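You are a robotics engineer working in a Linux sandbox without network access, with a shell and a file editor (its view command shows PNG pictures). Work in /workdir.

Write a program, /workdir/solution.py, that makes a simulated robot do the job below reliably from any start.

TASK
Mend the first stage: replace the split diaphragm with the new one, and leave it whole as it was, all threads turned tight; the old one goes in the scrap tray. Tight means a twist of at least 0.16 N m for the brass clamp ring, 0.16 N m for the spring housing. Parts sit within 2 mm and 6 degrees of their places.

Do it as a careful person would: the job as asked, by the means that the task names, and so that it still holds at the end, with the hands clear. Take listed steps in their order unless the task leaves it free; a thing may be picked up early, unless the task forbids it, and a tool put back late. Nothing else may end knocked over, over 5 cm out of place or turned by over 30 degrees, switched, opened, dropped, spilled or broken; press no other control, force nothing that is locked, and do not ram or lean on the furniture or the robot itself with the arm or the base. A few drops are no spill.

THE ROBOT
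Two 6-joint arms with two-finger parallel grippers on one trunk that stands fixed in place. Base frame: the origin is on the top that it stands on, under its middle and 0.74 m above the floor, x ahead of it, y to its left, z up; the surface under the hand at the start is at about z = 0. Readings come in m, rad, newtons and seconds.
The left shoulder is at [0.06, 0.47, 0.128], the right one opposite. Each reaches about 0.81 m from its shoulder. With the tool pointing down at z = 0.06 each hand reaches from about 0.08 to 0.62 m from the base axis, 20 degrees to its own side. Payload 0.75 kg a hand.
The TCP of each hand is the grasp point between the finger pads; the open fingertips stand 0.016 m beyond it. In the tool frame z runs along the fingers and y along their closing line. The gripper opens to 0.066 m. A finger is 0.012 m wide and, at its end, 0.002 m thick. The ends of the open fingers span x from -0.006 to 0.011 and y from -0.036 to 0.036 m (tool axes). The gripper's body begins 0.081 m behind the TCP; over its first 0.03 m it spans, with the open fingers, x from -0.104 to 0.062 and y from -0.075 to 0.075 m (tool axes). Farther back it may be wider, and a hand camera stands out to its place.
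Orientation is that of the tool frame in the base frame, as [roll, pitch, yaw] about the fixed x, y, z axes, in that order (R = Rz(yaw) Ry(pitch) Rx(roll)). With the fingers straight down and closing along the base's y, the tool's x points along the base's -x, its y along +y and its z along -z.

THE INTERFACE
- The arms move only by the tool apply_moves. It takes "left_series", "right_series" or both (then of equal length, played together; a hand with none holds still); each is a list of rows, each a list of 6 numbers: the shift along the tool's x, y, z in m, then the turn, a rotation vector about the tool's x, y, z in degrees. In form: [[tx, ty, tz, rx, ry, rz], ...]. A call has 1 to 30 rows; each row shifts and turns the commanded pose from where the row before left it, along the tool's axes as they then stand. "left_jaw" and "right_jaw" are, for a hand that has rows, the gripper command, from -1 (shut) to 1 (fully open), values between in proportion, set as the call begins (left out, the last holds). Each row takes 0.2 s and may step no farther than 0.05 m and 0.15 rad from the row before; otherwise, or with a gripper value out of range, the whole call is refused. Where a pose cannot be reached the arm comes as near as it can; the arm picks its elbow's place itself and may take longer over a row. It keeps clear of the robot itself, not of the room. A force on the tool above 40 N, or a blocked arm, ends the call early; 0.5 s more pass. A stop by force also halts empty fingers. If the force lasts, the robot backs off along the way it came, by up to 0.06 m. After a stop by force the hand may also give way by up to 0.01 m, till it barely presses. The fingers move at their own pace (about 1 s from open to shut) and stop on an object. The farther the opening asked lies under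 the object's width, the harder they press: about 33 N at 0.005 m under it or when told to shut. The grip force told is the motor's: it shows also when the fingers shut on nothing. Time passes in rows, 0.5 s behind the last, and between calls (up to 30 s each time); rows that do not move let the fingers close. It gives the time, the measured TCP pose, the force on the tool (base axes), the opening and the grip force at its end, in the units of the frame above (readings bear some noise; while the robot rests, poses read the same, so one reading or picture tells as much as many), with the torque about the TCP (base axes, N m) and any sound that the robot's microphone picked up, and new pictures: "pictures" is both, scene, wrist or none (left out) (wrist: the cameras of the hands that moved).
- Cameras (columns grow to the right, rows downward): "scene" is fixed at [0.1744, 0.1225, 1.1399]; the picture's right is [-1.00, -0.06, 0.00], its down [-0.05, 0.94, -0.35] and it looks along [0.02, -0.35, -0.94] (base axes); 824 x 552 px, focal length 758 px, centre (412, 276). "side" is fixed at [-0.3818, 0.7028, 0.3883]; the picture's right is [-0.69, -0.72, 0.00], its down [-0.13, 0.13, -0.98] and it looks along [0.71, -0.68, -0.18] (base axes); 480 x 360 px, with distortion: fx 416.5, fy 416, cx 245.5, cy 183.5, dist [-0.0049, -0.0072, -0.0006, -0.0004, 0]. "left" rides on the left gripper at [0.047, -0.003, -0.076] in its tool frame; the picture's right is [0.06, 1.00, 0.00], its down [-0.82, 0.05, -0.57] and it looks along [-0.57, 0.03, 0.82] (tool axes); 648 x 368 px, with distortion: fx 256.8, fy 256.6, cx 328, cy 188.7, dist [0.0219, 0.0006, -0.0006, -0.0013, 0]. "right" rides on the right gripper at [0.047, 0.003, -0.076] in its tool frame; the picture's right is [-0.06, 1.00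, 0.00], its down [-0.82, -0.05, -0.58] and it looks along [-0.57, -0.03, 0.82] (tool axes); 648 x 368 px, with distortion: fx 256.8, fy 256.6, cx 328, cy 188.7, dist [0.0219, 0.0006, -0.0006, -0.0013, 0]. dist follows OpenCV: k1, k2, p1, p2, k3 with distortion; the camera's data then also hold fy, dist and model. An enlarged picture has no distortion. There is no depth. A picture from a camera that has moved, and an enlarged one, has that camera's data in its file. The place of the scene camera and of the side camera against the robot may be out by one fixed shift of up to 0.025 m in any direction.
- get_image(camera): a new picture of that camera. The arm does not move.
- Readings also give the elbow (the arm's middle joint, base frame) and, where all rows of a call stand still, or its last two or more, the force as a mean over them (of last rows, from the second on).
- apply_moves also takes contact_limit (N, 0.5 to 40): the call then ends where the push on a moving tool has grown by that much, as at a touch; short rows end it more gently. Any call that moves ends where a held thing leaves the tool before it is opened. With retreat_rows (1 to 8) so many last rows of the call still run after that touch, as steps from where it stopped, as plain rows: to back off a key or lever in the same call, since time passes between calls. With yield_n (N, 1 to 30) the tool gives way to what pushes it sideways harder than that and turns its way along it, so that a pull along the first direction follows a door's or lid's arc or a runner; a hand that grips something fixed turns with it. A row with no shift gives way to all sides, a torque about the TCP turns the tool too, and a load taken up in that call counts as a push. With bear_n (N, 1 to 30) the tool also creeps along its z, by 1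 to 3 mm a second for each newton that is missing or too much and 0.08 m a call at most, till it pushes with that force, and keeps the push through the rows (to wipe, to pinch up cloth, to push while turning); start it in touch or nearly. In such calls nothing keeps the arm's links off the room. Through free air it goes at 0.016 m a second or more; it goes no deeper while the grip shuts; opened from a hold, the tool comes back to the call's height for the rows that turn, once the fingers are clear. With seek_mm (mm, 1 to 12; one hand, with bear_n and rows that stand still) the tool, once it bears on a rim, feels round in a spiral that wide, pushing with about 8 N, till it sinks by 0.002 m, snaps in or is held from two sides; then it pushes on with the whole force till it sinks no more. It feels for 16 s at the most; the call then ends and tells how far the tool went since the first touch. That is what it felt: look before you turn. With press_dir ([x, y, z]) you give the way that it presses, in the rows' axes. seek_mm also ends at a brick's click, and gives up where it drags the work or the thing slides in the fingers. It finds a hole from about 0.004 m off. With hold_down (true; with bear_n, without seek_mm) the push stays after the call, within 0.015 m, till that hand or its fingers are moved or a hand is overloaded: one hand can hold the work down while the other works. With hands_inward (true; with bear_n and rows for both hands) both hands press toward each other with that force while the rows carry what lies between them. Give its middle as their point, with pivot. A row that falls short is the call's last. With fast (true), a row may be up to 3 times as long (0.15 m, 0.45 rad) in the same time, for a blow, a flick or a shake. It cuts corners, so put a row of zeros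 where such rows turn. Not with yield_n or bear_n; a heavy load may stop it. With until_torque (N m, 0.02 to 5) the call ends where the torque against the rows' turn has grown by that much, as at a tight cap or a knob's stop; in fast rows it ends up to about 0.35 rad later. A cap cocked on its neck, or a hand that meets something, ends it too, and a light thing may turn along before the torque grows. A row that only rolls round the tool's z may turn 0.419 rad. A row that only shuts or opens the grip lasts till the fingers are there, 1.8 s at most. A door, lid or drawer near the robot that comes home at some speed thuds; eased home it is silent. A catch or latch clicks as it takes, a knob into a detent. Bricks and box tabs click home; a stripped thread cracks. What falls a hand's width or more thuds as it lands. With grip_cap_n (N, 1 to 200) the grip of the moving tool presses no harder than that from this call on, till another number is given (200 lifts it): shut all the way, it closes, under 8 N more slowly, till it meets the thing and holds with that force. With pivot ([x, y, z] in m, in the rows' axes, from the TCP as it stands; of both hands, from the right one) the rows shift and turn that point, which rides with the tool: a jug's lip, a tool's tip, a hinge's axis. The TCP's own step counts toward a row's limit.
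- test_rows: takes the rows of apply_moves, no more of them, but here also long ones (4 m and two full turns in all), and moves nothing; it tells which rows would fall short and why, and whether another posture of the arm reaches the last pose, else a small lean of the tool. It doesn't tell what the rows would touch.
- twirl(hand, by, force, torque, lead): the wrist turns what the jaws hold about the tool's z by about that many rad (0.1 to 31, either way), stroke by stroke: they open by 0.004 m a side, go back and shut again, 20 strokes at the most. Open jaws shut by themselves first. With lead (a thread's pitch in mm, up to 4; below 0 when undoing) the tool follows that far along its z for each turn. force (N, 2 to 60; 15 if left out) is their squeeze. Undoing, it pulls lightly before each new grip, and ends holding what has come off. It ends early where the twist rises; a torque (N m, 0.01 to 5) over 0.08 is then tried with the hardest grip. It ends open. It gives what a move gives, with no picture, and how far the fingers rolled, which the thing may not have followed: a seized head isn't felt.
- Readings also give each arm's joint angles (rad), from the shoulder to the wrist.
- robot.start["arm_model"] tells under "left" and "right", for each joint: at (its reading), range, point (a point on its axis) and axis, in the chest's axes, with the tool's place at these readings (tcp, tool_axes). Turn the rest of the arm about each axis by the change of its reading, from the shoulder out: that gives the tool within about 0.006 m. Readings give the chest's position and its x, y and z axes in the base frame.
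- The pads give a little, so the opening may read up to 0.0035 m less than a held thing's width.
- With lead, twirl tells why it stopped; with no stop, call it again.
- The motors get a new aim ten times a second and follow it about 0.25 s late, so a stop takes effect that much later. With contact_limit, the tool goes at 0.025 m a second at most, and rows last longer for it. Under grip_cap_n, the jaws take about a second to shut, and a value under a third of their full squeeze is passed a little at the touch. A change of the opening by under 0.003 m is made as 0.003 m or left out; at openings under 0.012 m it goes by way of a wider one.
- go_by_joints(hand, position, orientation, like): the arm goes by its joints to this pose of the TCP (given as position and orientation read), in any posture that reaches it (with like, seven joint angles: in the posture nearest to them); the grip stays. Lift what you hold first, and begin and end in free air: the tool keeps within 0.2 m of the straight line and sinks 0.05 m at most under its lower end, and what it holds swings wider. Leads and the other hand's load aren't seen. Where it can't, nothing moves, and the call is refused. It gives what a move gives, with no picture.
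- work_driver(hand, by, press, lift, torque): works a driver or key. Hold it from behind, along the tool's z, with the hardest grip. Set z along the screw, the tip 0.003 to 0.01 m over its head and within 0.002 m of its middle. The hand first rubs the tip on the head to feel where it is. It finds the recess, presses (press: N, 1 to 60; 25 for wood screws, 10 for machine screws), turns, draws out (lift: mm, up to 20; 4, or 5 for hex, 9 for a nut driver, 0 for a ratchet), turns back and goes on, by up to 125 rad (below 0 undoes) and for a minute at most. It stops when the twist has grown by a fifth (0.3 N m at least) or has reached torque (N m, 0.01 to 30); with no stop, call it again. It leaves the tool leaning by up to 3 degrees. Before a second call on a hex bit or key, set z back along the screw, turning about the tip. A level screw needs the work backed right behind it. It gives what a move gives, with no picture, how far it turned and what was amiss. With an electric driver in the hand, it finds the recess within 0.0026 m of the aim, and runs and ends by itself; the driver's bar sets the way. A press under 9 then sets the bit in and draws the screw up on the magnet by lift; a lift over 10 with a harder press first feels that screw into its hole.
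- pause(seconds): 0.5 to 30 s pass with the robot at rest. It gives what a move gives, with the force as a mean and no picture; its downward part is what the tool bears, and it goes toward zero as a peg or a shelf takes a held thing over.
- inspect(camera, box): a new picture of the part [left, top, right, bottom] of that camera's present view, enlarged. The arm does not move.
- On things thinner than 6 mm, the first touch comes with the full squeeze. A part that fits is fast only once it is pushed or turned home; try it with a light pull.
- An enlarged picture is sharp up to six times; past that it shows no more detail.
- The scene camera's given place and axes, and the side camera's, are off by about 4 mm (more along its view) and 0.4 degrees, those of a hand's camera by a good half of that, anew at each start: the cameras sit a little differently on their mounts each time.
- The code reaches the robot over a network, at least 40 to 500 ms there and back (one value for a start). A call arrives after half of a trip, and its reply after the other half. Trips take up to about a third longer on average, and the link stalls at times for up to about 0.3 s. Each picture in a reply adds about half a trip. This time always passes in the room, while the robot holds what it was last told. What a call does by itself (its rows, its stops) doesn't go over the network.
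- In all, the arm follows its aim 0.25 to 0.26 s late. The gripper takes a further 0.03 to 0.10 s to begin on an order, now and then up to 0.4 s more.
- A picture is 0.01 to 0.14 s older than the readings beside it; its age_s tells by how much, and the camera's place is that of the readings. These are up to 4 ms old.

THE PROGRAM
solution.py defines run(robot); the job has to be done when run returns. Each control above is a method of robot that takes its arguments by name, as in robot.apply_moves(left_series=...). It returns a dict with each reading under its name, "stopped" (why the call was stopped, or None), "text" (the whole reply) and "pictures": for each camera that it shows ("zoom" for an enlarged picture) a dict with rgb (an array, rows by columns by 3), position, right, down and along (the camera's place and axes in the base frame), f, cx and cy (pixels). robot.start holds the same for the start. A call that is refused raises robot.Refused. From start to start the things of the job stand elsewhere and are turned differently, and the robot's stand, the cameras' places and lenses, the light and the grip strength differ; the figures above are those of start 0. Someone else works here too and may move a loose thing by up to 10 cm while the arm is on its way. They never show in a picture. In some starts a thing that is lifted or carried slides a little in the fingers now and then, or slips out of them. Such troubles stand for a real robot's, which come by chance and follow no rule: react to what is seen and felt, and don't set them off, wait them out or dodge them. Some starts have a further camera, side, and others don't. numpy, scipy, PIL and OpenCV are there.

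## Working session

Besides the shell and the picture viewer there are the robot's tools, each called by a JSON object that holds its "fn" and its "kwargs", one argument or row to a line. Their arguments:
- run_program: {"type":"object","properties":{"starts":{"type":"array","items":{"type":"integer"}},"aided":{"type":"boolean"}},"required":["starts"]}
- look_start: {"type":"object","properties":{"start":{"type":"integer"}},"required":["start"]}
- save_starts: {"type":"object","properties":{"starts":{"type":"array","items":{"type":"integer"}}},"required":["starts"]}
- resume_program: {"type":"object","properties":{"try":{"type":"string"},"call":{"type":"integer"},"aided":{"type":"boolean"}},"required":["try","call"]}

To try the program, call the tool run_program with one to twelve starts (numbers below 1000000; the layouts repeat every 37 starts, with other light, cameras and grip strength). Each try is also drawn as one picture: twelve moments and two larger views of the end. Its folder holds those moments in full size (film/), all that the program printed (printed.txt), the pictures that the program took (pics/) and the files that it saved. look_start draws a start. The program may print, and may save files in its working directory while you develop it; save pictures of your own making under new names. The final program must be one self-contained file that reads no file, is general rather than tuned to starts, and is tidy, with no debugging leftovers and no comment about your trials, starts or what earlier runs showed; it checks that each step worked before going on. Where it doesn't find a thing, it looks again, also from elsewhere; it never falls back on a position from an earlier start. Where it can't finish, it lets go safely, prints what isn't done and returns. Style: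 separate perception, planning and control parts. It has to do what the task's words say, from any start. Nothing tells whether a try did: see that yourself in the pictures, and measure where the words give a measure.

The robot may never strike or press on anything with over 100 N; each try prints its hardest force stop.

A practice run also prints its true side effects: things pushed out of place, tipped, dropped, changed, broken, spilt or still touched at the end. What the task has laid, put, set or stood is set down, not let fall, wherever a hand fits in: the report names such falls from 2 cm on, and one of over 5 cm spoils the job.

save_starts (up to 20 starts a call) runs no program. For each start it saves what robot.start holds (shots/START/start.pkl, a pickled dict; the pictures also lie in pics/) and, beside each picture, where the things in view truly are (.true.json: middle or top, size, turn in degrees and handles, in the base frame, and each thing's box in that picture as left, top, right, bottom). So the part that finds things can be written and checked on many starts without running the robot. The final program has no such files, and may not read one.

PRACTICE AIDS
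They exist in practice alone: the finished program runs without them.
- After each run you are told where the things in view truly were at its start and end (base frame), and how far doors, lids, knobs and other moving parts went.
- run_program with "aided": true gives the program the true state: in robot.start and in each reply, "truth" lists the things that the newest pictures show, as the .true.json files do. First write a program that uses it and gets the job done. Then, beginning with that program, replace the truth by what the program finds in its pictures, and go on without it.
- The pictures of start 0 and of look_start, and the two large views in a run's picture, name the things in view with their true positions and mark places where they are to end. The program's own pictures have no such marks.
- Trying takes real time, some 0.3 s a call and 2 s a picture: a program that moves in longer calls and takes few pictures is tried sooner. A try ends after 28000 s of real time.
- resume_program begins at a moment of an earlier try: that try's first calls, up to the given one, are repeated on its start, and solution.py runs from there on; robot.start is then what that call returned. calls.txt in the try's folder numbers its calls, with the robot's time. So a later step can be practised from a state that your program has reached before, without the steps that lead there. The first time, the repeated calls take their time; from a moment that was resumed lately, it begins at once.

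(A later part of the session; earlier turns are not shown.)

```bash
cd /workdir && cat src/e_job.py
```

```text
# =============================================================================
# The job
# =============================================================================

TRIES = 4                 # for each step
SURE = 0.45               # share of a part's edges that have to be seen
TWIST = 0.35              # N m beyond the wrist's friction: the thread is then at its stop
WRIST_STIFFNESS = 10.0    # N m / rad
TCP = np.zeros(3)
LOOSELY = (2 * MM, 2 * MM, 1 * MM)


class Job:
    def __init__(self, robot):
        self.arm = Arm(robot)
        self.bench = Bench(self.arm.chain.points[0])
        self.held = self.point = None   # the part in the hand, and its underside's middle in the tool frame

    # ---- looking for things ----

    def look_round(self, near, reach=None):
        """Pictures of the table round a place, each with the point that it is aimed at."""
        for place, lean, aim in lookouts(near):
            self.go_over(place, TCP, 0.0, lean=lean)
            yield self.arm.look(aim + lattice(reach, reach) * [0.6, 1.0, 1.0] if reach else None), aim

    def survey(self):
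        """Find the holder and the tray, learn the arm's errors on the way and choose where to park the parts."""
        arm, bench, rig = self.arm, self.bench, self.arm.rig
        rig.errors = np.zeros(13)
        for view, aim in self.look_round(np.r_[bench.shoulder + [0.19, 0.14], 0.0]):
            bench.holder = spot_plate(view, aim, 0.2)
            if bench.holder is not None:
                break
        else:
            raise Trouble("the first stage is not to be seen")
        bench.holder, _ = calibrate(rig, bench.holder, [view], spans=(0.08, 0.05, 0.03, 0.015))
        views = [arm.look(bench.holder_outline())]
        bench.holder, share = calibrate(rig, bench.holder, views)
        for yaw, back, height in ((-1.7, 0.10, 0.2), (1.7, 0.04, 0.2), (0.0, 0.025, 0.175)):
            if share < 0.35:
                raise Trouble("the pictures of the holder do not agree")
            arm.travel(at_height(bench.holder, height) - back * about_z(yaw)[:, 0], yaw, 0.0)
            views.append(arm.look(bench.holder_outline()))
            bench.holder, share = calibrate(rig, bench.holder, views, spans=(0.06, 0.03, 0.015, 0.008))
        arm.travel([at_height(bench.holder[:2] + [-0.03, 0.05], 0.185), [0.21, bench.holder[1] + 0.2, 0.17]], 0.0, 0.3)
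        fingers = arm.look(arm.where() + np.array([[10, -40, 16], [-4, 40, 16]]) * MM @ arm.axes.T)
        bench.holder, share = calibrate(rig, bench.holder, views, fingers, spans=(0.03, 0.015, 0.008))
        if share < 0.7:
            raise Trouble("the pictures of the holder do not agree")
        self.find_tray()
        for order in (PARKING_ORDER, PARKING_ORDER[::-1]):
            bench.spots = {OLD_DIAPHRAGM: bench.spots[OLD_DIAPHRAGM]}
            if all(self.choose_spot(part) for part in order):
                return
        raise Trouble("there is no room to put the parts down")

    def find_tray(self):
        bench = self.bench
        for view, aim in self.look_round(bench.holder + [0.0, 0.2, 0.0] if bench.tray is None else bench.tray):
            tray = spot_tray(view, aim, 0.15)
            if tray is not None:
                bench.tray = tray
                bench.spots[OLD_DIAPHRAGM] = at_height(tray, TRAY_FLOOR) - [0.01, 0.0, 0.0]
                return
        raise Trouble("the scrap tray is not to be seen")

    def check_holder(self):
        """Make sure of the holder's place from over it; if it has gone, find it before starting anew."""
        bench = self.bench
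        holder, count = follow_holder(self.arm.look(bench.holder_outline()), bench.holder)
        if count >= 25:
            bench.holder = holder
            return
        for view, aim in self.look_round(bench.holder):
            holder = spot_plate(view, aim, 0.15)
            if holder is not None:
                bench.holder = follow_holder(view, holder)[0]
                break
        raise Trouble("the holder was not where it had been")

    def search(self, part):
        """Places at which a loose part seems to stand, beginning with where it was last."""
        arm, bench = self.arm, self.bench
        last = bench.places.get(part)
        if last is not None:
            yield last
        for view, aim in self.look_round(bench.holder - [0.0, 0.17, 0.0] if last is None else last, 0.13):
            if part is NEW_DIAPHRAGM:
                guesses = [spot_blue_disc(view, at_height(aim, z), 0.15) for z in (BOARD_TOP, 0.0)]
            else:
                guesses = spot_standing(view, part.shape, bench.standing_places(part, aim, 0.13))
            for guess in guesses:
                if guess is not None:
                    found = fit_shape(arm.look(part.outline(guess)), part.shape, guess)
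                    if found.share > SURE:
                        yield found.place

    def choose_spot(self, part):
        """Settle where a part is to be put down; tells whether there is such a spot."""
        bench = self.bench
        for spot in bench.parking_spots(part):
            if self.arm.can_reach(spot + (FINGERTIP + part.hold) * UP, bench.usual_yaw(spot)):
                bench.spots[part] = spot
                return True
        return False

    def spot_for(self, part):
        if part not in self.bench.spots:
            self.find_tray()
        if part not in self.bench.spots and not self.choose_spot(part):
            raise Trouble("there is no room to put it down")
        return self.bench.spots[part]

    # ---- measuring from close by ----

    def sight(self, part, place, **doubts):
        """The part as it is seen near a place, or None."""
        found = fit_shape(self.arm.look(part.outline(place)), part.shape, place, **doubts)
        return found if found.share > SURE else None

    def sight_on_body(self, part, **doubts):
        bench = self.bench
        self.check_holder()
        others = [(BODY_SHAPE, at_height(bench.axis, 0.0))]
        others += [(other.shape, at_height(bench.axis, other.seat)) for other in bench.stack[:-1]]
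        place = at_height(bench.axis, bench.height_of(part))
        return (self.sight(part, place, others=others, **doubts)
                or self.sight(part, place + 5 * MM * UP, others=others, doubt=2.5 * MM, sway=0.15))

    def sight_in_hand(self):
        """See how the part hangs in the fingers; returns the hand's lean that would set it upright."""
        arm, part = self.arm, self.held
        place, closing = arm.where(self.point), arm.axes[:2, 1]
        guesses = [(place + higher * UP, arm.tilt + slant * closing)
                   for higher in (1.5 * MM, -6 * MM) for slant in (0.0, -0.14, 0.14)]
        found = fit_best(arm.look(part.outline(place)), part.shape, guesses, doubt=2.5 * MM, sway=0.06)
        if found.share < SURE:
            self.put_away()
            raise Trouble("it was not to be made out between the fingers")
        self.point = arm.in_tool(found.place)
        slant = (found.tilt - arm.tilt) @ closing
        return -slant if abs(slant) > 0.035 else 0.0

    def locate(self, part):
        """Bring the open hand over a part, wherever that is, and return its exact place."""
        arm, bench = self.arm, self.bench
        if part in bench.stack:
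            self.hover(part, at_height(bench.axis, bench.top - part.height + 3 * MM), bench.usual_yaw(bench.axis))
            found = self.sight_on_body(part)
            if found:
                height = bench.height_of(part)
                return found.place if found.place[2] > height + 1.5 * MM else at_height(found.place, height)
            bench.stack.remove(part)
            bench.places[part] = at_height(bench.axis, 0.0)
        for place in self.search(part):
            grip = place + (FINGERTIP + part.hold) * UP
            yaw = next((yaw for yaw in bench.yaws_for(part, place) if arm.can_reach(grip, yaw)), None)
            if yaw is not None:
                self.hover(part, place, yaw)
                found = self.sight(part, place, reach=8 * MM)
                if found:
                    bench.places[part] = found.place
                    bench.spots.setdefault(part, found.place)
                    return found.place
        raise Trouble("it is nowhere to be found standing within reach")

    # ---- handling ----

    def go_over(self, place, point, yaw, **options):
        """Carry a point of the tool high over everything, then down to the place."""
        arm = self.arm
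        high = (self.bench.top if self.held else HOUSING_TOP) + 20 * MM + max(FINGERTIP - point[2], 0.0)
        now = arm.where(point)
        if norm(now[:2] - place[:2]) < 0.03 and abs(yaw - arm.yaw) < 0.3:
            return arm.travel(place, yaw, point=point, **options)
        if now[2] < high - 5 * MM:
            arm.travel(at_height(now, high), point=point, rest=0)
        arm.travel([at_height(place, max(high, place[2])), place], yaw, point=point, **options)

    def hover(self, part, place, yaw):
        """Open fingers just over a part."""
        tips = np.r_[part.grip_point[:2], FINGERTIP]
        self.go_over(place + (part.height + 12 * MM) * UP, tips, yaw, lean=0.0, opening=FULL_OPENING)

    def grip(self, part, place, again=False):
        """Close the fingers on a part; again tells that they are round it already."""
        arm = self.arm
        fixed = part in self.bench.stack and not again
        leeway = np.array([0.7 * MM if part.thread else 1.2 * MM, 0.7 * MM if fixed else 1.2 * MM,
                           max(1.5 * MM if again else 1.0 * MM, part.hold / 6)])
        for attempt in range(3):
            if attempt or not again:
                arm.travel(place + 8 * MM * UP, point=part.grip_point, pace=0.02, opening=part.width + 14 * MM)
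            if arm.approach(place, part.grip_point, leeway):
                break
        else:
            raise Trouble("the hand does not come to rest where it should")
        point = arm.in_tool(place) * [1.0, 0.0, 1.0]
        if part.thread:
            arm.relax(opening=0.0)
        arm.shut(part.width)
        self.held, self.point = part, point

    def let_go(self):
        """Leave the part where it is, and the open fingers over it."""
        arm, part = self.arm, self.held
        arm.relax()
        arm.set_jaws(part.width + 14 * MM)
        self.held = None
        arm.lift(part.height - part.hold + 12 * MM)
        arm.set_jaws(FULL_OPENING)

    def pick(self, part):
        arm, bench = self.arm, self.bench
        self.grip(part, self.locate(part))
        on_body = part in bench.stack
        if on_body and part.thread:
            self.unscrew()
        if on_body:
            bench.stack.remove(part)
            bench.undone = 0.0
        bench.places.pop(part, None)
        start = arm.where(self.point)
        arm.lift(12 * MM, pace=0.004)
        if on_body:
            arm.travel(at_height(start, part.below + 15 * MM), point=self.point, pace=0.015)

    def set_down(self, place):
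        arm, bench, part = self.arm, self.bench, self.held
        self.go_over(place + 25 * MM * UP, self.point, bench.usual_yaw(place), lean=0.0)
        arm.travel(place + 5 * MM * UP, lean=self.sight_in_hand(), point=self.point, pace=0.01)
        touches = arm.press(arm.where(self.point) - 12 * MM * UP, self.point, LOOSELY)
        if not touches or arm.where(self.point)[2] > place[2] + 3 * MM:
            bench.spots.pop(part, None)
            raise Trouble("it does not come to stand where it was to")
        bench.places[part] = arm.where(self.point)
        self.let_go()
        if not self.sight(part, bench.places[part]):
            raise Trouble("it has not stayed where it was put")

    def park(self):
        self.set_down(self.spot_for(self.held))

    # ---- the threads ----

    def turn_part(self, angle, **options):
        """Turn the held part along its thread; tells whether the twist has stopped it."""
        before = self.arm.roll_angle
        stopped = self.arm.roll(angle, -LEAD * angle, **options)
        self.bench.undone -= self.arm.roll_angle - before
        return stopped

    def regrip(self, roll_angle):
        """Let go of the threaded part, turn the wrist back and take the part anew."""
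        arm, part = self.arm, self.held
        place = at_height(arm.where(self.point), self.bench.height_of(part))
        arm.relax(opening=part.width + 12 * MM)
        self.held = None
        arm.roll(roll_angle - arm.roll_angle)
        if norm(arm.tilt) > 0.018:
            arm.travel([place + 7 * MM * UP, place + 4 * MM * UP], lean=0.0, point=part.grip_point)
        found = self.sight(part, place, reach=3 * MM) or self.sight(part, place, doubt=2 * MM)
        if not found:
            raise Trouble("it is not to be seen on its thread")
        self.grip(part, found.place, again=True)

    def comes_off(self):
        """Try the held part with a light pull."""
        arm = self.arm
        before = arm.where(self.point)[2]
        arm.lift(3 * MM, free=False, rest=2)
        if arm.where(self.point)[2] - before > 2.4 * MM:
            return True
        arm.lift(before - arm.where(self.point)[2], free=False)
        return False

    def unscrew(self):
        self.turn_part(-0.3, pace=0.06)
        for _ in range(9):
            self.turn_part(-ROLL_LIMIT - self.arm.roll_angle, until_torque=0.3)
            if self.bench.undone > self.held.full_turn + 0.3 and self.comes_off():
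                return
            self.regrip(ROLL_LIMIT)
        raise Trouble("it does not come off its thread")

    def screw(self):
        """Run the part down its thread under a light push, more slowly near the end, and tighten it."""
        arm, bench = self.arm, self.bench
        bench.undone, idle = self.held.full_turn, []
        for _ in range(24):
            if arm.roll_angle > ROLL_LIMIT - 0.1:
                self.regrip(-ROLL_LIMIT)
                arm.lift(-1 * MM, free=False, rest=0)
            pace = 0.2 if bench.undone > 8.0 else 0.1
            stopped = self.turn_part(min(ROLL_LIMIT - arm.roll_angle, 29 * pace), pace=pace, until_torque=0.15)
            friction = np.median(idle) if idle else 0.1
            if (stopped or arm.twist > friction + 0.12) and self.tighten(friction):
                if bench.undone > 3.0:
                    raise Trouble("it sticks on its thread")
                bench.undone = 0.0
                return
            if bench.undone < -10.0:
                break
            idle += [] if stopped else [arm.twist]
        bench.undone = self.held.full_turn
        raise Trouble("it does not get tight")

    def tighten(self, friction):
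        """Turn on in small steps up to the thread's stop; returns False if the twist does not keep up."""
        arm, twist = self.arm, 0.0
        for count in range(30):
            if arm.roll_angle > ROLL_LIMIT:
                self.regrip(0.0)
            self.turn_part((TWIST + 0.2 - np.clip(twist, 0.0, TWIST)) / WRIST_STIFFNESS)
            twist = arm.twist - friction
            if twist > TWIST or (count > 4 and twist < 0.05):
                break
        return twist > TWIST

    # ---- putting a part in ----

    def lower_in(self):
        """Lower the held part into its place.  If it catches, aim anew, then press firmly, then try a little aside."""
        arm, bench, part = self.arm, self.bench, self.held
        for inward in (0.3 * MM, 1.0 * MM, -0.6 * MM):
            self.go_over(at_height(bench.axis, part.below + 20 * MM), self.point, bench.usual_yaw(bench.axis), lean=0.0)
            self.check_holder()
            lean = self.sight_in_hand()
            if part.thread and (lean or abs(self.point[0] - part.grip_point[0]) > 2 * MM):
                self.park()
                raise Trouble("it had slid in the fingers")
            aim = bench.axis + inward * arm.axes[:2, 0]
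            if lean or part.below > part.entry + 10 * MM:
                arm.travel([at_height(aim, part.below + 15 * MM), at_height(aim, part.entry + 15 * MM)],
                           lean=lean, point=self.point, pace=0.02)
            arm.approach(at_height(aim, part.entry + 3 * MM), self.point, np.array([0.45, 0.45, 2.5]) * MM)
            for firmly in (False, False, True):
                arm.press(at_height(aim, part.seat - 3 * MM), self.point, firmly=firmly)
                if arm.where(self.point)[2] < part.seat + part.thread + 1.5 * MM:
                    return
                arm.ease_over(aim, self.point)
            arm.lift(part.below + 5 * MM - arm.where(self.point)[2], pace=0.006)
        raise Trouble("it does not go down to its seat")

    def seated(self, part):
        """How far a part that sits level on its seat is off the body's axis."""
        found = self.sight_on_body(part, doubt=1.5 * MM, sway=0.05)
        if not found or abs(found.place[2] - part.seat) > 1.6 * MM or norm(found.tilt) > 0.07:
            raise Trouble("it does not sit as it should")
        return found.place[:2] - self.bench.axis

    # ---- the steps ----

    def take_off(self, part):
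        if not self.held:
            self.pick(part)
        self.park()

    def scrap(self, part):
        bench = self.bench
        if not self.held:
            self.pick(part)
        self.find_tray()
        self.park()
        self.find_tray()
        if not within(bench.places[part], bench.tray, TRAY_HALF - part.radius):
            raise Trouble("it is not in the tray")

    def put_on(self, part):
        bench = self.bench
        if not self.held:
            self.pick(part)
        self.lower_in()
        bench.stack.append(part)
        self.screw() if part.thread else self.arm.ease_over(bench.axis, self.point)
        self.let_go()
        offset = self.seated(part)
        for _ in range(0 if part.thread else 2):
            if norm(offset) > 1.1 * MM:
                self.grip(part, at_height(bench.axis + offset, part.seat))
                self.arm.ease_over(bench.axis, self.point)
                self.let_go()
                offset = self.seated(part)
        if norm(offset) > 1.9 * MM:
            raise Trouble("it sits off the middle")

    def steps(self):
        """What is to be done, in its order: (words, action)."""
        return ([("find the first stage and the scrap tray", self.survey)]
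                + [(f"take off the {part.name}", partial(self.take_off, part)) for part in UPPER_PARTS[::-1]]
                + [("put the split diaphragm in the scrap tray", partial(self.scrap, OLD_DIAPHRAGM))]
                + [(f"fit the {part.name}", partial(self.put_on, part)) for part in [NEW_DIAPHRAGM] + UPPER_PARTS])

    # ---- when something goes wrong ----

    def attempt(self, words, action):
        """Do one step, trying anew from wherever a trouble has left things; tells whether it worked."""
        for _ in range(TRIES):
            try:
                action()
                return True
            except Trouble as trouble:
                print(f"Trying to {words}: {trouble}.")
                with suppress(Trouble):
                    self.recover()
        return False

    def recover(self):
        """Free the hand and raise it.  It keeps hold of a part that it carries."""
        arm, bench, part = self.arm, self.bench, self.held
        if part and part not in bench.stack and not arm.gripped:
            if arm.opening > 3 * MM:
                return self.put_away()
            if norm(arm.where()[:2] - bench.axis) < 20 * MM:
                bench.stack.append(part)
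                bench.undone = part.full_turn
            else:
                bench.places[part] = at_height(arm.where(self.point), 0.0)
            self.held = None
        if self.held in bench.stack or not self.held:
            self.held = None
            arm.relax(opening=arm.opening + 14 * MM)
        self.rise()

    def rise(self):
        arm = self.arm
        arm.relax()
        arm.lift(max(self.bench.top + 0.05 - arm.where()[2], 0.01))

    def put_away(self):
        """Feel the way down to a free spot with a part that may hang anyhow, and leave it there."""
        arm, bench, part = self.arm, self.bench, self.held
        self.rise()
        spot, longest = self.spot_for(part), part.grip_point + part.height * UP
        self.go_over(spot + 10 * MM * UP, longest, bench.usual_yaw(spot), lean=0.0)
        arm.press(spot + 2 * MM * UP, np.r_[longest[:2], FINGERTIP], LOOSELY)
        bench.places[part] = spot
        self.let_go()

    def withdraw(self):
        """End with the hand empty and clear of everything."""
        with suppress(Trouble):
            if self.held:
                self.put_away()
            self.rise()
            self.arm.lift(0.06)


def run(robot):
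    job = Job(robot)
    steps = job.steps()
    while steps and job.attempt(*steps[0]):
        steps.pop(0)
    job.withdraw()
    print("Not done: " + "; ".join(words for words, _ in steps) + "." if steps else "The first stage is mended.")
```

```bash
cd /workdir && cat src/z_dev.py e20.py e22.py e26.py; cat o.sh fin.py hy.py ins.py sub.py; ls runs
```

```text
import pickle, contextlib, traceback, base64, zlib, sys, io
np.set_printoptions(precision=3, suppress=True, linewidth=200)
STATE=None
PARTS={p.name:p for p in [OLD_DIAPHRAGM,NEW_DIAPHRAGM]+UPPER_PARTS}
NAMES={'split diaphragm':['split diaphragm'],'new diaphragm':['new diaphragm'],'thrust ring':['white thrust ring'],'clamp ring':['brass clamp ring'],'spring pad':['black spring pad'],'spring with its guide':['main spring','red spring guide'],'spring housing':['spring housing']}
def chain_names():
    f=sys._getframe(2); out=[]
    while f:
        n=f.f_code.co_name
        if n in('main','go_on','run','attempt'): break
        if not n.startswith(('_','<')) and n not in('g','shift','wrapped','turn_part'): out.append(n)
        f=f.f_back
    return '.'.join(out[::-1][-3:])
class Log:
    def __init__(self, robot):
        self._r=robot; self.start=robot.start; self.Refused=robot.Refused; self.log=[('start',{},self._strip(robot.start))]; self.n=0; self.truth={}; self._tr(robot.start); self.job=None; self.pending=None; self.fits=[]
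    def _tr(self,r):
        for t in r.get('truth',[]) or []:
            o=self.truth.get(t['name']); self.truth[t['name']]=t
            if o and 'centre' in t and t['name'] not in sum(NAMES.values(),[]) and (norm(np.array(o['centre'])-t['centre'])>0.0025 or abs(o.get('yaw',0)-t.get('yaw',0))>3): print(f"!! #{self.n} MOVED {t['name']} {o['centre']} {o.get('yaw')} -> {t['centre']} {t.get('yaw')}")
    def _strip(self,r):
        d={k:v for k,v in r.items() if k!='pictures'}
        d['pictures']={c:{k:v for k,v in p.items() if k!='rgb'} for c,p in (r.get('pictures') or {}).items()}
        return d
    def __getattr__(self,name):
        f=getattr(self._r,name)
        def g(**k):
            r=f(**k); self.n+=1; self._tr(r)
            d=self._strip(r); d['by']=chain_names()
            if self.job is not None: d['rig']=self.job.arm.rig.errors.copy()
            self.log.append((name,k,d))
            for c,p in (r.get('pictures') or {}).items(): cv2.imwrite(f'c{self.n:03d}_{c}.png',p['rgb'][:,:,::-1])
            if name=='apply_moves' and self.job is not None:
                a=self.job.arm; a._note(r); tell(self.job,d['by'])
            return r
        return g
    def save(self): pickle.dump(self.log,open('log.pkl','wb')); pickle.dump(self.fits,open('fits.pkl','wb'))
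def extra(r):
    return ' | '.join(l for l in r['text'].split('\n') if not l.startswith(('left_','right_','chest','time_s','right joints','truth')))[:300]
def tell(job,tag):
    a=job.arm; r=a.reading; rv=np.degrees(turn_vector(a.axes@pointing_down(a.yaw).T)); point=job.point if job.held else (0,0,FINGERTIP)
    print(f"#{a.robot.n} {tag} t={r['time_s']:.0f} {'p' if job.held else 'tips'}={(a.where(point)*1e3).round(1)} tilt={rv[:2].round(1)} j6={a.joints[5]:.2f} F={[round(f) for f in r['right_contact_force']]} Tz={r['right_torque'][2]} w={r['right_gripper_width']*1e3:.1f} {extra(r)}")
def truth_of(r,names):
    now={t['name']:t for t in r.log[-1][2].get('truth',[])}
    return ' ; '.join(f"{n.split()[0]} {[round(v*1e3) for v in now[n]['centre'][:2]+now[n]['foot_top_z'][:1]]} y{now[n]['yaw']:.0f} t{now[n]['tilt']}" for n in names if n in now)
LOG=None
def spy(name,show):
    f=globals()[name]
    def wrapped(*a,**k):
        out=f(*a,**k); show(out,*a,**k); return out
    globals()[name]=wrapped
def show_fit(f,view,shape,guess,**k):
    fr=sys._getframe(2); part=None
    while fr and part is None: part=fr.f_locals.get('part'); fr=fr.f_back
    by=chain_names()
    LOG.fits.append(dict(n=LOG.n,part=part.name,by=by,guess=guess,k={a:b for a,b in k.items() if a!='others'},place=f.place,tilt=f.tilt,share=f.share,holder=LOG.job.bench.holder,stack=[p.name for p in LOG.job.bench.stack]))
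    print(f"  #{LOG.n} fit {by} {part.name[:12]} d={((f.place-guess)*1e3).round(1)} at {(f.place*1e3).round(1)} tilt={np.degrees(f.tilt).round(1)} share={f.share:.2f} | {truth_of(LOG,NAMES[part.name]+['first stage body'])}")
spy('fit_shape',show_fit)
spy('follow_holder',lambda o,*a,**k: print(f'  #{LOG.n} holder {(o[0][:2]*1e3).round(1)} {o[0][2]:.3f} n={o[1]}'))
spy('calibrate',lambda o,rig,*a,**k: print(f'  #{LOG.n} calibrate {(o[0][:2]*1e3).round(1)} share={o[1]:.2f} {(rig.errors*1e3).round(1)}'))
spy('spot_rectangle',lambda o,*a,**k: print(f'  #{LOG.n} rectangle {o[0]} {o[1]:.2f} | '+truth_of(LOG,['scrap tray','first stage body'])))
spy('spot_blue_disc',lambda o,*a,**k: print(f'  #{LOG.n} blue {o}'))
class Pk(pickle.Pickler):
    def persistent_id(self,o): return o.name if isinstance(o,Part) else None
class Un(pickle.Unpickler):
    def persistent_load(self,n): return PARTS[n]
def MARK(job,what,**k):
    a=job.arm; r=a.robot
    d=dict(job={n:v for n,v in vars(job).items() if n not in('arm','bench')},bench=vars(job.bench),arm={n:v for n,v in vars(a).items() if n not in('robot','chain','rig')},errors=a.rig.errors,start=r.log[0][2],n=r.n,stage=job.stage,what=what,k=k,truth=r.truth)
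    d['arm']['reading']=r._strip(a.reading)
    with open(f'state_{r.n:03d}.pkl','wb') as f: Pk(f).dump(d)
    print(f'== mark {r.n} {what} stage {job.stage}')
def restore(r):
    d=Un(io.BytesIO(zlib.decompress(base64.b64decode(STATE)))).load()
    s=dict(d['start']); s['pictures']={'right':dict(s['pictures']['right'],rgb=np.zeros((368,648,3),np.uint8))}
    r.start=s; r.log=[('start',{},d['start'])]+[('old',{},{})]*d['n']; r.n=d['n']; r.truth=d['truth']
    job=Job(r); vars(job).update(d['job']); vars(job.bench).update(d['bench']); vars(job.arm).update(d['arm']); job.arm.rig.errors=d['errors']; r.job=job
    return job,d
def go_on(job,first,last=99):
    for i,(words,action) in enumerate(job.steps()):
        if first<=i<=last:
            job.stage=i; MARK(job,'stage')
            if not job.attempt(words,action): print('GAVE UP',words); MARK(job,'gaveup'); break
    else: print('ALL DONE')
    job.withdraw(); job.arm.robot.get_image(camera='scene')
_recover=Job.recover
def recover(job):
    MARK(job,'trouble'); _recover(job)
Job.recover=recover
spy('spot_standing',lambda o,*a,**k: print(f'  #{LOG.n} standing {[(p*1e3).round().tolist() for p in o]}'))
def run(robot):
    global LOG
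    with open('out.txt','w',buffering=1) as f, contextlib.redirect_stdout(f):
        r=LOG=Log(robot)
        try: main(r)
        except Exception:
            traceback.print_exc(file=f)
            with contextlib.suppress(Exception): MARK(r.job,'failed'); r.get_image(camera='right'); print([t for t in r.log[-1][2].get('truth',[]) if t['name'] in sum(NAMES.values(),[])])
        finally: r.save()
def main(r):
    job=Job(r); r.job=job; go_on(job,0)
def main(r):
    job,d=restore(r); go_on(job,d['stage'])
def rest(job):
    job.go_over(np.r_[job.bench.shoulder+[0.2,-0.12],0.28],TCP,0.0,lean=0.0,opening=FULL_OPENING)
def scene_box(r,c,half=55):
    p=r.start['pictures']['scene']; l=np.array([p['right'],p['down'],p['along']])@(np.array(c)-p['position']); u=l[:2]/l[2]*p['f']+[p['cx'],p['cy']]
    return [float(v) for v in np.r_[u-[half*1.5,half],u+[half*1.5,half]]]
def main(r):
    job=Job(r); r.job=job; job.stage=0; arm=job.arm; bench=job.bench
    seed=int(abs(r.start['right_position'][0])*1e4+abs(r.start['right_position'][2])*1e5); rng=np.random.default_rng(seed)
    if seed%2: PARKING_ORDER.reverse()
    job.survey(); rest(job); r.get_image(camera='scene'); print('>> ref',r.n)
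    job.stage=1; job.take_off(HOUSING)
    for k in range(5):
        job.pick(HOUSING); now=arm.where(job.point)
        arm.travel(at_height(now,0.06),point=job.point,rest=0)
        arm.travel(at_height(now+np.r_[rng.normal(0,.004*k,2),0],0.16),point=job.point,opening=HOUSING.width+1.5*MM)
        job.held=None; arm.travel(at_height(now,0.2),opening=FULL_OPENING); rest(job); r.pause(seconds=3); r.get_image(camera='scene')
        t={t['name']:t for t in r.log[-1][2]['truth']}.get('spring housing')
        print('>> drop',k,r.n,(now[:2]*1e3).round(),t and (t['centre'],t['tilt']))
        if not t: return
        r.inspect(camera='scene',box=scene_box(r,t['centre']))
        off=bench.holder[:2]-r.truth['first stage body']['centre'][:2]; c=at_height(np.array(t['centre'][:2])+off,0.0)
        bench.places[HOUSING]=c
        if t['tilt']>20: break
    MARK(job,'lying')
    if t['tilt']>20:
        for yaw in bench.usual_yaw(c)+np.array([0,1.5,-1.5]):
            if arm.can_reach(c+0.1*UP,yaw) and hand_clearance(c,yaw,0.085,bench.obstacles(HOUSING))>0 and c[0]<0.33:
                job.go_over(c+0.1*UP,TCP,yaw,lean=0.0); arm.look(lattice(0.05,0.05)+c+0.02*UP); print('>> hand',r.n,yaw)
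    if seed%5==0:
        arm.travel([0.27,-0.2,0.26],0.0,0.0)
        for y in np.arange(0.12,-0.42,-0.06):
            print('>> y=%.2f'%y,' '.join(''.join('R<L>'[k] if arm.can_reach(np.array([x,y,0.03]),np.arctan2(y+.47,x-.06)+d) else '.' for k,d in enumerate((0,1.4,2.7,-1.4))) for x in np.arange(0.04,0.24,0.03)))
#!/bin/bash
d=${D:-$(ls -td runs/*/ | head -1)}; echo $d; grep -v "^  File\|^    " $d/out.txt | sed 's/stopped in row/STOP row/; s/(right hand)//; s/; the commanded pose.*//' | cut -c1-${W:-165}
from off import *
# last known offsets of the parts from the body (truth, mm) and by the fits
N=['new diaphragm','white thrust ring','brass clamp ring','black spring pad','main spring','red spring guide','spring housing']
for d in sorted(sum([glob.glob(f'runs/{a}*') for a in sys.argv[1:]],[])):
    L=pickle.load(open(d+'/log.pkl','rb')); last={}; body=None
    for i,(n,k,r) in enumerate(L):
        tr={t['name']:t for t in r.get('truth',[]) or []}
        body=tr.get('first stage body',body)
        for m in N:
            if m in tr and body: last[m]=(i,np.round((np.array(tr[m]['centre'][:2])-body['centre'][:2])*1e3).astype(int),round(tr[m]['foot_top_z'][0]*1e3),tr[m]['tilt'])
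    if len(L)>330: print(d[5:],len(L),' '.join(f"{m.split()[1][:4]}#{v[0]}({v[1][0]},{v[1][1]},{v[2]},t{v[3]})" for m,v in last.items()))
from off import *
# holder motion by phase
for d in sorted(sum([glob.glob(f'runs/{a}*') for a in sys.argv[1:]],[])):
    L=pickle.load(open(d+'/log.pkl','rb')); last=None; first=None; out=[]
    for i,(n,k,r) in enumerate(L):
        t=[t for t in r.get('truth',[]) or [] if t['name']=='first stage body']
        if not t: continue
        t=t[0]; first=first or t
        if last and abs(t['yaw']-last['yaw'])>=2: out.append(f"#{i} {r['by'].split('.')[-2][:4]} {t['yaw']-last['yaw']:+.0f} T{r.get('right_torque',[0,0,0])[2]}")
        last=t
    if first: print(d[5:],f"total {last['yaw']-first['yaw']:+.0f} deg {norm(np.array(last['centre'])-first['centre'])*1e3:.0f}mm |",'; '.join(out),'| stops',[r['right_torque'][2] for n,k,r in L if r.get('stopped') and 'torque' in r['stopped']], 'loosen',[r['right_torque'][2] for n,k,r in L if n=='apply_moves' and r['by'].endswith('unscrew.roll') and len(k['right_series'])==6 and 'until_torque' not in k])
import re,sys,glob,numpy as np
stage=sys.argv[2]
for d in sorted(glob.glob(f'runs/{sys.argv[1]}_start*')):
    on=False; h=None; out=''
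    for l in open(d+'/out.txt'):
        m=re.match(r'== mark \d+ stage stage (\d+)',l)
        if m: on=m.group(1)==stage
        m=re.search(r'holder \[\s*([-\d.]+)\s+([-\d.]+)\s*\]',l)
        if m: h=np.array(m.groups(),float)
        if on and re.search(r'(lower_in|insert)\.(press|lift|nudge)|centre|ease_over',l):
            m=re.search(r' p=\[([^\]]*)\].*F=\[([^\]]*)\]',l)
            if not m: continue
            p=np.array(m.group(1).split(),float); F=np.array(m.group(2).split(','),float)
            u=h-[60,-470]; u/=np.linalg.norm(u); e=p[:2]-h
            out+=f" {'^' if 'lift' in l else 'c' if 'centre' in l or 'ease' in l else ''}{p[2]:.1f}({e@u:+.1f},{u[0]*e[1]-u[1]*e[0]:+.1f}|{F[2]:.0f})"
    if out: print(d[5:],out[:int(sys.argv[3]) if len(sys.argv)>3 else 330])
def sub(path,a,b,cnt=1):
    s=open(path).read(); assert a in s,(path,a); open(path,'w').write(s.replace(a,b,cnt))
def between(path,a,b,new):
    s=open(path).read(); i=s.index(a); j=s.index(b,i+1); open(path,'w').write(s[:i]+new+s[j:])
001_start0
003_start0
004_start0
004_start1
004_start2
005_start0
006_start0
007_start0
008_start0
009_start0
010_start0
011_start3
011_start4
011_start5
011_start7
012_start0
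012_start1
012_start2
012_start3
012_start4
012_start5
012_start6
012_start7
012_start8
012_start9
013_start0
013_start1
014_start0
014_start1
014_start9
015_start0
015_start1
015_start2
016_start0
016_start1
016_start2
017_start2
018_start2
019_start2
020_start0
021_start0
021_start1
021_start2
021_start3
021_start4
021_start5
022_start10
022_start11
022_start12
022_start13
022_start14
022_start15
022_start2
022_start4
022_start6
022_start7
022_start8
022_start9
023_start0
023_start9
024_start0
024_start1
024_start2
024_start3
024_start5
024_start6
024_start7
024_start8
025_start5
026_start5
027_start10
027_start11
027_start12
027_start4
027_start6
027_start7
028_start1
028_start13
028_start14
028_start15
028_start16
028_start17
028_start18
028_start19
028_start2
028_start5
028_start8
028_start9
029_start0
029_start1
029_start11
029_start12
029_start13
029_start16
029_start3
029_start4
029_start6
029_start7
```

```bash
cd /workdir && for s in 4 11 16; do echo "--- $s"; grep -n "out of reach\|Trouble\|>> \|Traceback" runs/029_start$s/out.txt | cut -c1-330 | head -8; done; tail -12 runs/029_start16/out.txt | cut -c1-250; cat t17.py; cat t18.py
```

```text
--- 4
17:>> ref 21
77:>> drop 0 83 [ 122. -247.] ([0.118, -0.241, 0.036], 0)
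86:#94 travel t=145 p=[ 114.5 -239.3  142.4] tilt=[0.2 0.1] j6=0.05 F=[1, 1, -5] Tz=0.0 w=49.3 right hand out of reach, approached as far as the arm can: row 4 (row 4: the arm would meet the robot's body; short by 0.016 m and 0.0 rad)
87:Traceback (most recent call last):
101:    raise Trouble(f"the arm stopped: {stopped}")
102:<run_path>.Trouble: the arm stopped: out of reach
--- 11
17:>> ref 21
79:>> drop 0 85 [ 121. -275.] ([0.118, -0.273, 0.036], 0)
91:>> drop 1 100 [ 120. -275.] ([0.117, -0.272, 0.036], 0)
103:>> drop 2 115 [ 120. -272.] ([0.117, -0.269, 0.036], 0)
112:#126 travel t=230 p=[ 107.8 -268.5  114.7] tilt=[ 0.2 -0.1] j6=0.03 F=[1, 1, -6] Tz=0.03 w=49.2 right hand out of reach, approached as far as the arm can: row 3 (row 3: the arm would meet the robot's body; short by 0.03 m and 0.017 rad)
113:Traceback (most recent call last):
127:    raise Trouble(f"the arm stopped: {stopped}")
128:<run_path>.Trouble: the arm stopped: out of reach
--- 16
17:>> ref 21
75:>> drop 0 81 [209. -82.] ([0.196, -0.083, 0.036], 0)
87:>> drop 1 96 [207. -84.] ([0.194, -0.086, 0.036], 0)
99:>> drop 2 111 [205. -87.] ([0.192, -0.091, 0.036], 0)
111:>> drop 3 126 [203. -91.] ([0.191, -0.093, 0.036], 0)
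121:Traceback (most recent call last):
137:    raise Trouble("it slipped out of the fingers")
138:<run_path>.Trouble: it slipped out of the fingers
    self._follow(path, **options)
    ~~~~~~~~~~~~^^^^^^^^^^^^^^^^^
  File "solution.py", line 916, in _follow
    self._send(commands + [command] * rest, **options)
    ~~~~~~~~~~^^^^^^^^^^^^^^^^^^^^^^^^^^^^^^^^^^^^^^^^
  File "solution.py", line 892, in _send
    stopped = self._apply(list(rows[first:first + 30]), reached[first:first + 30][-1], **options)
  File "solution.py", line 873, in _apply
    raise Trouble("it slipped out of the fingers")
<run_path>.Trouble: it slipped out of the fingers
== mark 137 failed stage 1
[{'name': 'new diaphragm', 'centre': [0.281, -0.512, 0.023], 'size': [0.026, 0.026, 0.013], 'yaw': -100.0, 'tilt': 0, 'foot_top_z': [0.017, 0.03]}, {'name': 'main spring', 'centre': [0.279, -0.313, 0.116], 'size': [0.018, 0.018, 0.028], 'yaw': -105.0
from off import *
L=load('023_start0'); ch=Chain(L[0][2]); rng=np.random.default_rng(0); bad=0; H=[]
for k in range(150):
    b=Bench(ch.points[0]); a=rng.normal(0,0.045); R=about_z(a)[:2,:2]; f=lambda p: R@(np.array(p)-b.shoulder)+b.shoulder
    b.holder=np.r_[f([rng.uniform(.26,.295),rng.uniform(-.352,-.295)]),1.57]; b.tray=np.r_[f([rng.uniform(.295,.355),rng.uniform(-.15,-.095)]),0]
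    b.spots[OLD_DIAPHRAGM]=at_height(b.tray,0.004)-[0.01,0,0]
    def ok(s):
        s=R.T@(s[:2]-b.shoulder)+b.shoulder
        return not(s[0]<0.15 and s[1]>-0.16) and not(s[0]<0.16 and s[1]>-0.11) and not(s[0]<0.19 and s[1]>-0.065) and s[1]<0.05 and (s[0]<0.28 or s[1]<0.02)
    for part in PARKING_ORDER:
        s=next((s for s in b.parking_spots(part) if ok(s)),None)
        if s is None: bad+=1; print('no room',part.name,b.holder,b.tray,a,{p.name[:8]:s[:2].round(2).tolist() for p,s in b.spots.items()})
        else: b.spots[part]=s
    H.append(b.spots.get(HOUSING,np.zeros(3)))
print(bad,np.percentile(H,[5,50,95],axis=0))
from off import *
from multiprocessing import Pool
L=load('023_start0'); ch=Chain(L[0][2])
orders={'cur':PARKING_ORDER,'rev':PARKING_ORDER[::-1],'h1':[HOUSING,SPRING,THRUST_RING,PAD,CLAMP_RING],'h2':[SPRING,HOUSING,THRUST_RING,PAD,CLAMP_RING],'h3':[SPRING,PAD,HOUSING,THRUST_RING,CLAMP_RING]}
def one(k):
    rng=np.random.default_rng(k); out={}
    a=rng.normal(0,0.04); R=about_z(a)[:2,:2]; sh=ch.points[0][:2]; f=lambda p: R@(np.array(p)-sh)+sh
    holder=np.r_[f([rng.uniform(.26,.295),rng.uniform(-.352,-.295)]),1.57]; tray=np.r_[f([rng.uniform(.295,.355),rng.uniform(-.15,-.095)]),0]
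    def ok(s):
        s=R.T@(s[:2]-sh)+sh
        return not(s[0]<0.15 and s[1]>-0.16) and not(s[0]<0.16 and s[1]>-0.11) and not(s[0]<0.19 and s[1]>-0.065) and s[1]<0.05 and (s[0]<0.28 or s[1]<0.02)
    for n,order in orders.items():
        b=Bench(ch.points[0]); b.holder=holder; b.tray=tray; b.spots[OLD_DIAPHRAGM]=at_height(b.tray,0.004)-[0.01,0,0]; bad=0
        for part in order:
            s=next((s for s in b.parking_spots(part) if ok(s)),None)
            if s is None: bad=1; break
            b.spots[part]=s
        out[n]=(bad,[b.spots.get(p,np.full(3,np.nan))[1] for p in UPPER_PARTS])
    return out
with Pool(8) as p: R=p.map(one,range(240))
for n in orders: print(n,sum(r[n][0] for r in R),'both',sum(r[n][0] and r['cur'][0] for r in R),np.nanmean([r[n][1] for r in R],axis=0))
```

```bash
cd /workdir && sed -n 108,120p runs/029_start16/out.txt | cut -c1-250; ls runs/029_start16 | tail -8; cat runs/029_start16/printed.txt | tail -20 | cut -c1-300; sed -n 80,86p runs/029_start4/out.txt | cut -c1-200;  sed -n 106,112p runs/029_start11/out.txt | cut -c1-200
```

```text
#122 travel t=229 p=[194.3 -77.8 164.3] tilt=[ 0.4 -0.2] j6=0.09 F=[1, -3, -6] Tz=0.04 w=49.4 
#123 travel t=230 tips=[201.9 -89.7 183.6] tilt=[-0.2  0.1] j6=0.06 F=[4, 11, 2] Tz=-0.01 w=65.9 
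#124 rest.go_over.travel t=235 tips=[ 257.  -590.1  263.9] tilt=[ 1.1 -0.7] j6=-0.51 F=[-4, 5, -8] Tz=-0.05 w=65.9 
>> drop 3 126 [203. -91.] ([0.191, -0.093, 0.036], 0)
#129 hover.go_over.travel t=246 tips=[202.  -85.3  82. ] tilt=[-0.  -1.1] j6=0.08 F=[1, 4, 4] Tz=0.01 w=65.9 
  #130 fit pick.locate.sight spring housi d=[-2.4  0.2 -1.2] at [202.9 -91.   -1.2] tilt=[-0.1  0.1] share=0.93 | spring [191, -93, 0] y160 t0 ; first [279, -313, 0] y-105 t0
#131 pick.grip.travel t=249 tips=[204.9 -89.9  21.3] tilt=[-0.2 -0.1] j6=0.06 F=[0, 3, 4] Tz=-0.02 w=62.1 
#132 grip.approach.step t=251 tips=[203.8 -90.4  17.5] tilt=[-0.5  0.1] j6=0.06 F=[-1, -2, 4] Tz=0.06 w=62.1 
#133 grip.approach.step t=252 tips=[202.5 -90.2  14.4] tilt=[-0.8  0.2] j6=0.06 F=[-1, -6, 2] Tz=0.07 w=62.1 
#134 pick.grip.relax t=254 tips=[202.9 -89.5  14.5] tilt=[-0.6  0.1] j6=0.06 F=[1, 4, 0] Tz=0.01 w=47.4 
#135 pick.lift t=256 p=[201.1 -92.5   7.1] tilt=[-1.3  0.5] j6=0.06 F=[-1, -3, -8] Tz=0.02 w=47.4 
#136 travel t=258 p=[201.2 -91.6  63. ] tilt=[ 0.5 -0.3] j6=0.06 F=[-1, 0, 0] Tz=0.0 w=0.0 stopped in row 3 (right hand): the held thing left the tool; the commanded pose is now the measured one
#137 travel t=259 p=[201.2 -91.6  62.9] tilt=[ 0.6 -0.2] j6=0.06 F=[0, 1, 0] Tz=-0.03 w=0.0 
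film.png
fits.pkl
log.pkl
out.txt
pics
printed.txt
solution.py
state_137.pkl
#88 pick.grip.travel t=136 tips=[ 122.6 -247.4   22.3] tilt=[-0.1 -0. ] j6=0.03 F=[0, 1, 4] Tz=0.07 w=61.9 
#89 grip.approach.step t=138 tips=[ 121.4 -246.2   19.2] tilt=[ 0.  -0.1] j6=0.04 F=[1, 0, 4] Tz=0.08 w=61.9 
#90 grip.approach.step t=139 tips=[ 121.2 -246.2   16.8] tilt=[ 0. -0.] j6=0.04 F=[0, 1, 5] Tz=0.06 w=61.9 
#91 pick.grip.relax t=140 tips=[ 121.  -246.2   16.8] tilt=[ 0. -0.] j6=0.04 F=[2, 0, 1] Tz=-0.03 w=47.5 
#92 pick.lift t=142 p=[ 120.6 -245.9   13.7] tilt=[0.1 0. ] j6=0.03 F=[1, 2, -10] Tz=0.03 w=47.5 
#93 travel t=143 p=[ 117.9 -246.2   58.6] tilt=[ 0.3 -0.1] j6=0.04 F=[0, 1, -8] Tz=0.01 w=47.5 
#94 travel t=145 p=[ 114.5 -239.3  142.4] tilt=[0.2 0.1] j6=0.05 F=[1, 1, -5] Tz=0.0 w=49.3 right hand out of reach, approached as far as the arm can: row 4 (row 4: the arm would meet the robot's body
#120 pick.grip.travel t=220 tips=[ 121.1 -272.5   22.9] tilt=[-0.4  0.2] j6=-0.03 F=[-1, 1, 4] Tz=0.05 w=62.0 
#121 grip.approach.step t=222 tips=[ 120.  -271.8   20.2] tilt=[-0.3  0.2] j6=-0.03 F=[1, 0, 5] Tz=0.12 w=62.0 
#122 grip.approach.step t=223 tips=[ 119.9 -271.6   16.7] tilt=[-0.3  0.2] j6=-0.03 F=[0, 0, 5] Tz=0.04 w=62.0 
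#123 pick.grip.relax t=225 tips=[ 120.1 -271.9   16.7] tilt=[-0.3  0.2] j6=-0.03 F=[1, -1, 0] Tz=-0.03 w=48.0 
#124 pick.lift t=227 p=[ 120.3 -271.1   14.4] tilt=[0.  0.1] j6=-0.03 F=[1, 1, -10] Tz=-0.02 w=48.0 
#125 travel t=228 p=[ 119.9 -271.6   59.2] tilt=[ 0.2 -0.2] j6=-0.02 F=[1, 1, -8] Tz=0.01 w=48.0 
#126 travel t=230 p=[ 107.8 -268.5  114.7] tilt=[ 0.2 -0.1] j6=0.03 F=[1, 1, -6] Tz=0.03 w=49.2 right hand out of reach, approached as far as the arm can: row 3 (row 3: the arm would meet the robot's 
```

```bash
cd /workdir && tail -1 runs/029_start16/out.txt | tr '{' '\n' | cut -c1-200; ls runs/029_start16/pics | tail -3; grep -l "slipped out\|left the tool" runs/*/out.txt
```

```text
[
'name': 'new diaphragm', 'centre': [0.281, -0.512, 0.023], 'size': [0.026, 0.026, 0.013], 'yaw': -100.0, 'tilt': 0, 'foot_top_z': [0.017, 0.03]}, 
'name': 'main spring', 'centre': [0.279, -0.313, 0.116], 'size': [0.018, 0.018, 0.028], 'yaw': -105.0, 'tilt': 0, 'foot_top_z': [0.102, 0.13]}, 
'name': 'red spring guide', 'centre': [0.279, -0.313, 0.131], 'size': [0.02, 0.02, 0.014], 'yaw': -105.0, 'tilt': 0, 'foot_top_z': [0.124, 0.138]}, 
'name': 'brass clamp ring', 'centre': [0.279, -0.313, 0.091], 'size': [0.038, 0.038, 0.018], 'yaw': -105.0, 'tilt': 0, 'foot_top_z': [0.082, 0.1]}, 
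'name': 'spring housing', 'centre': [0.189, -0.098, 0.036], 'size': [0.048, 0.048, 0.071], 'yaw': 154.0, 'tilt': 0, 'foot_top_z': [0.0, 0.071]}]
159_zoom.png
168_right.json
168_right.png
runs/007_start0/out.txt
runs/010_start0/out.txt
runs/015_start2/out.txt
runs/016_start2/out.txt
runs/018_start2/out.txt
runs/022_start13/out.txt
runs/027_start10/out.txt
runs/028_start18/out.txt
runs/029_start16/out.txt
```

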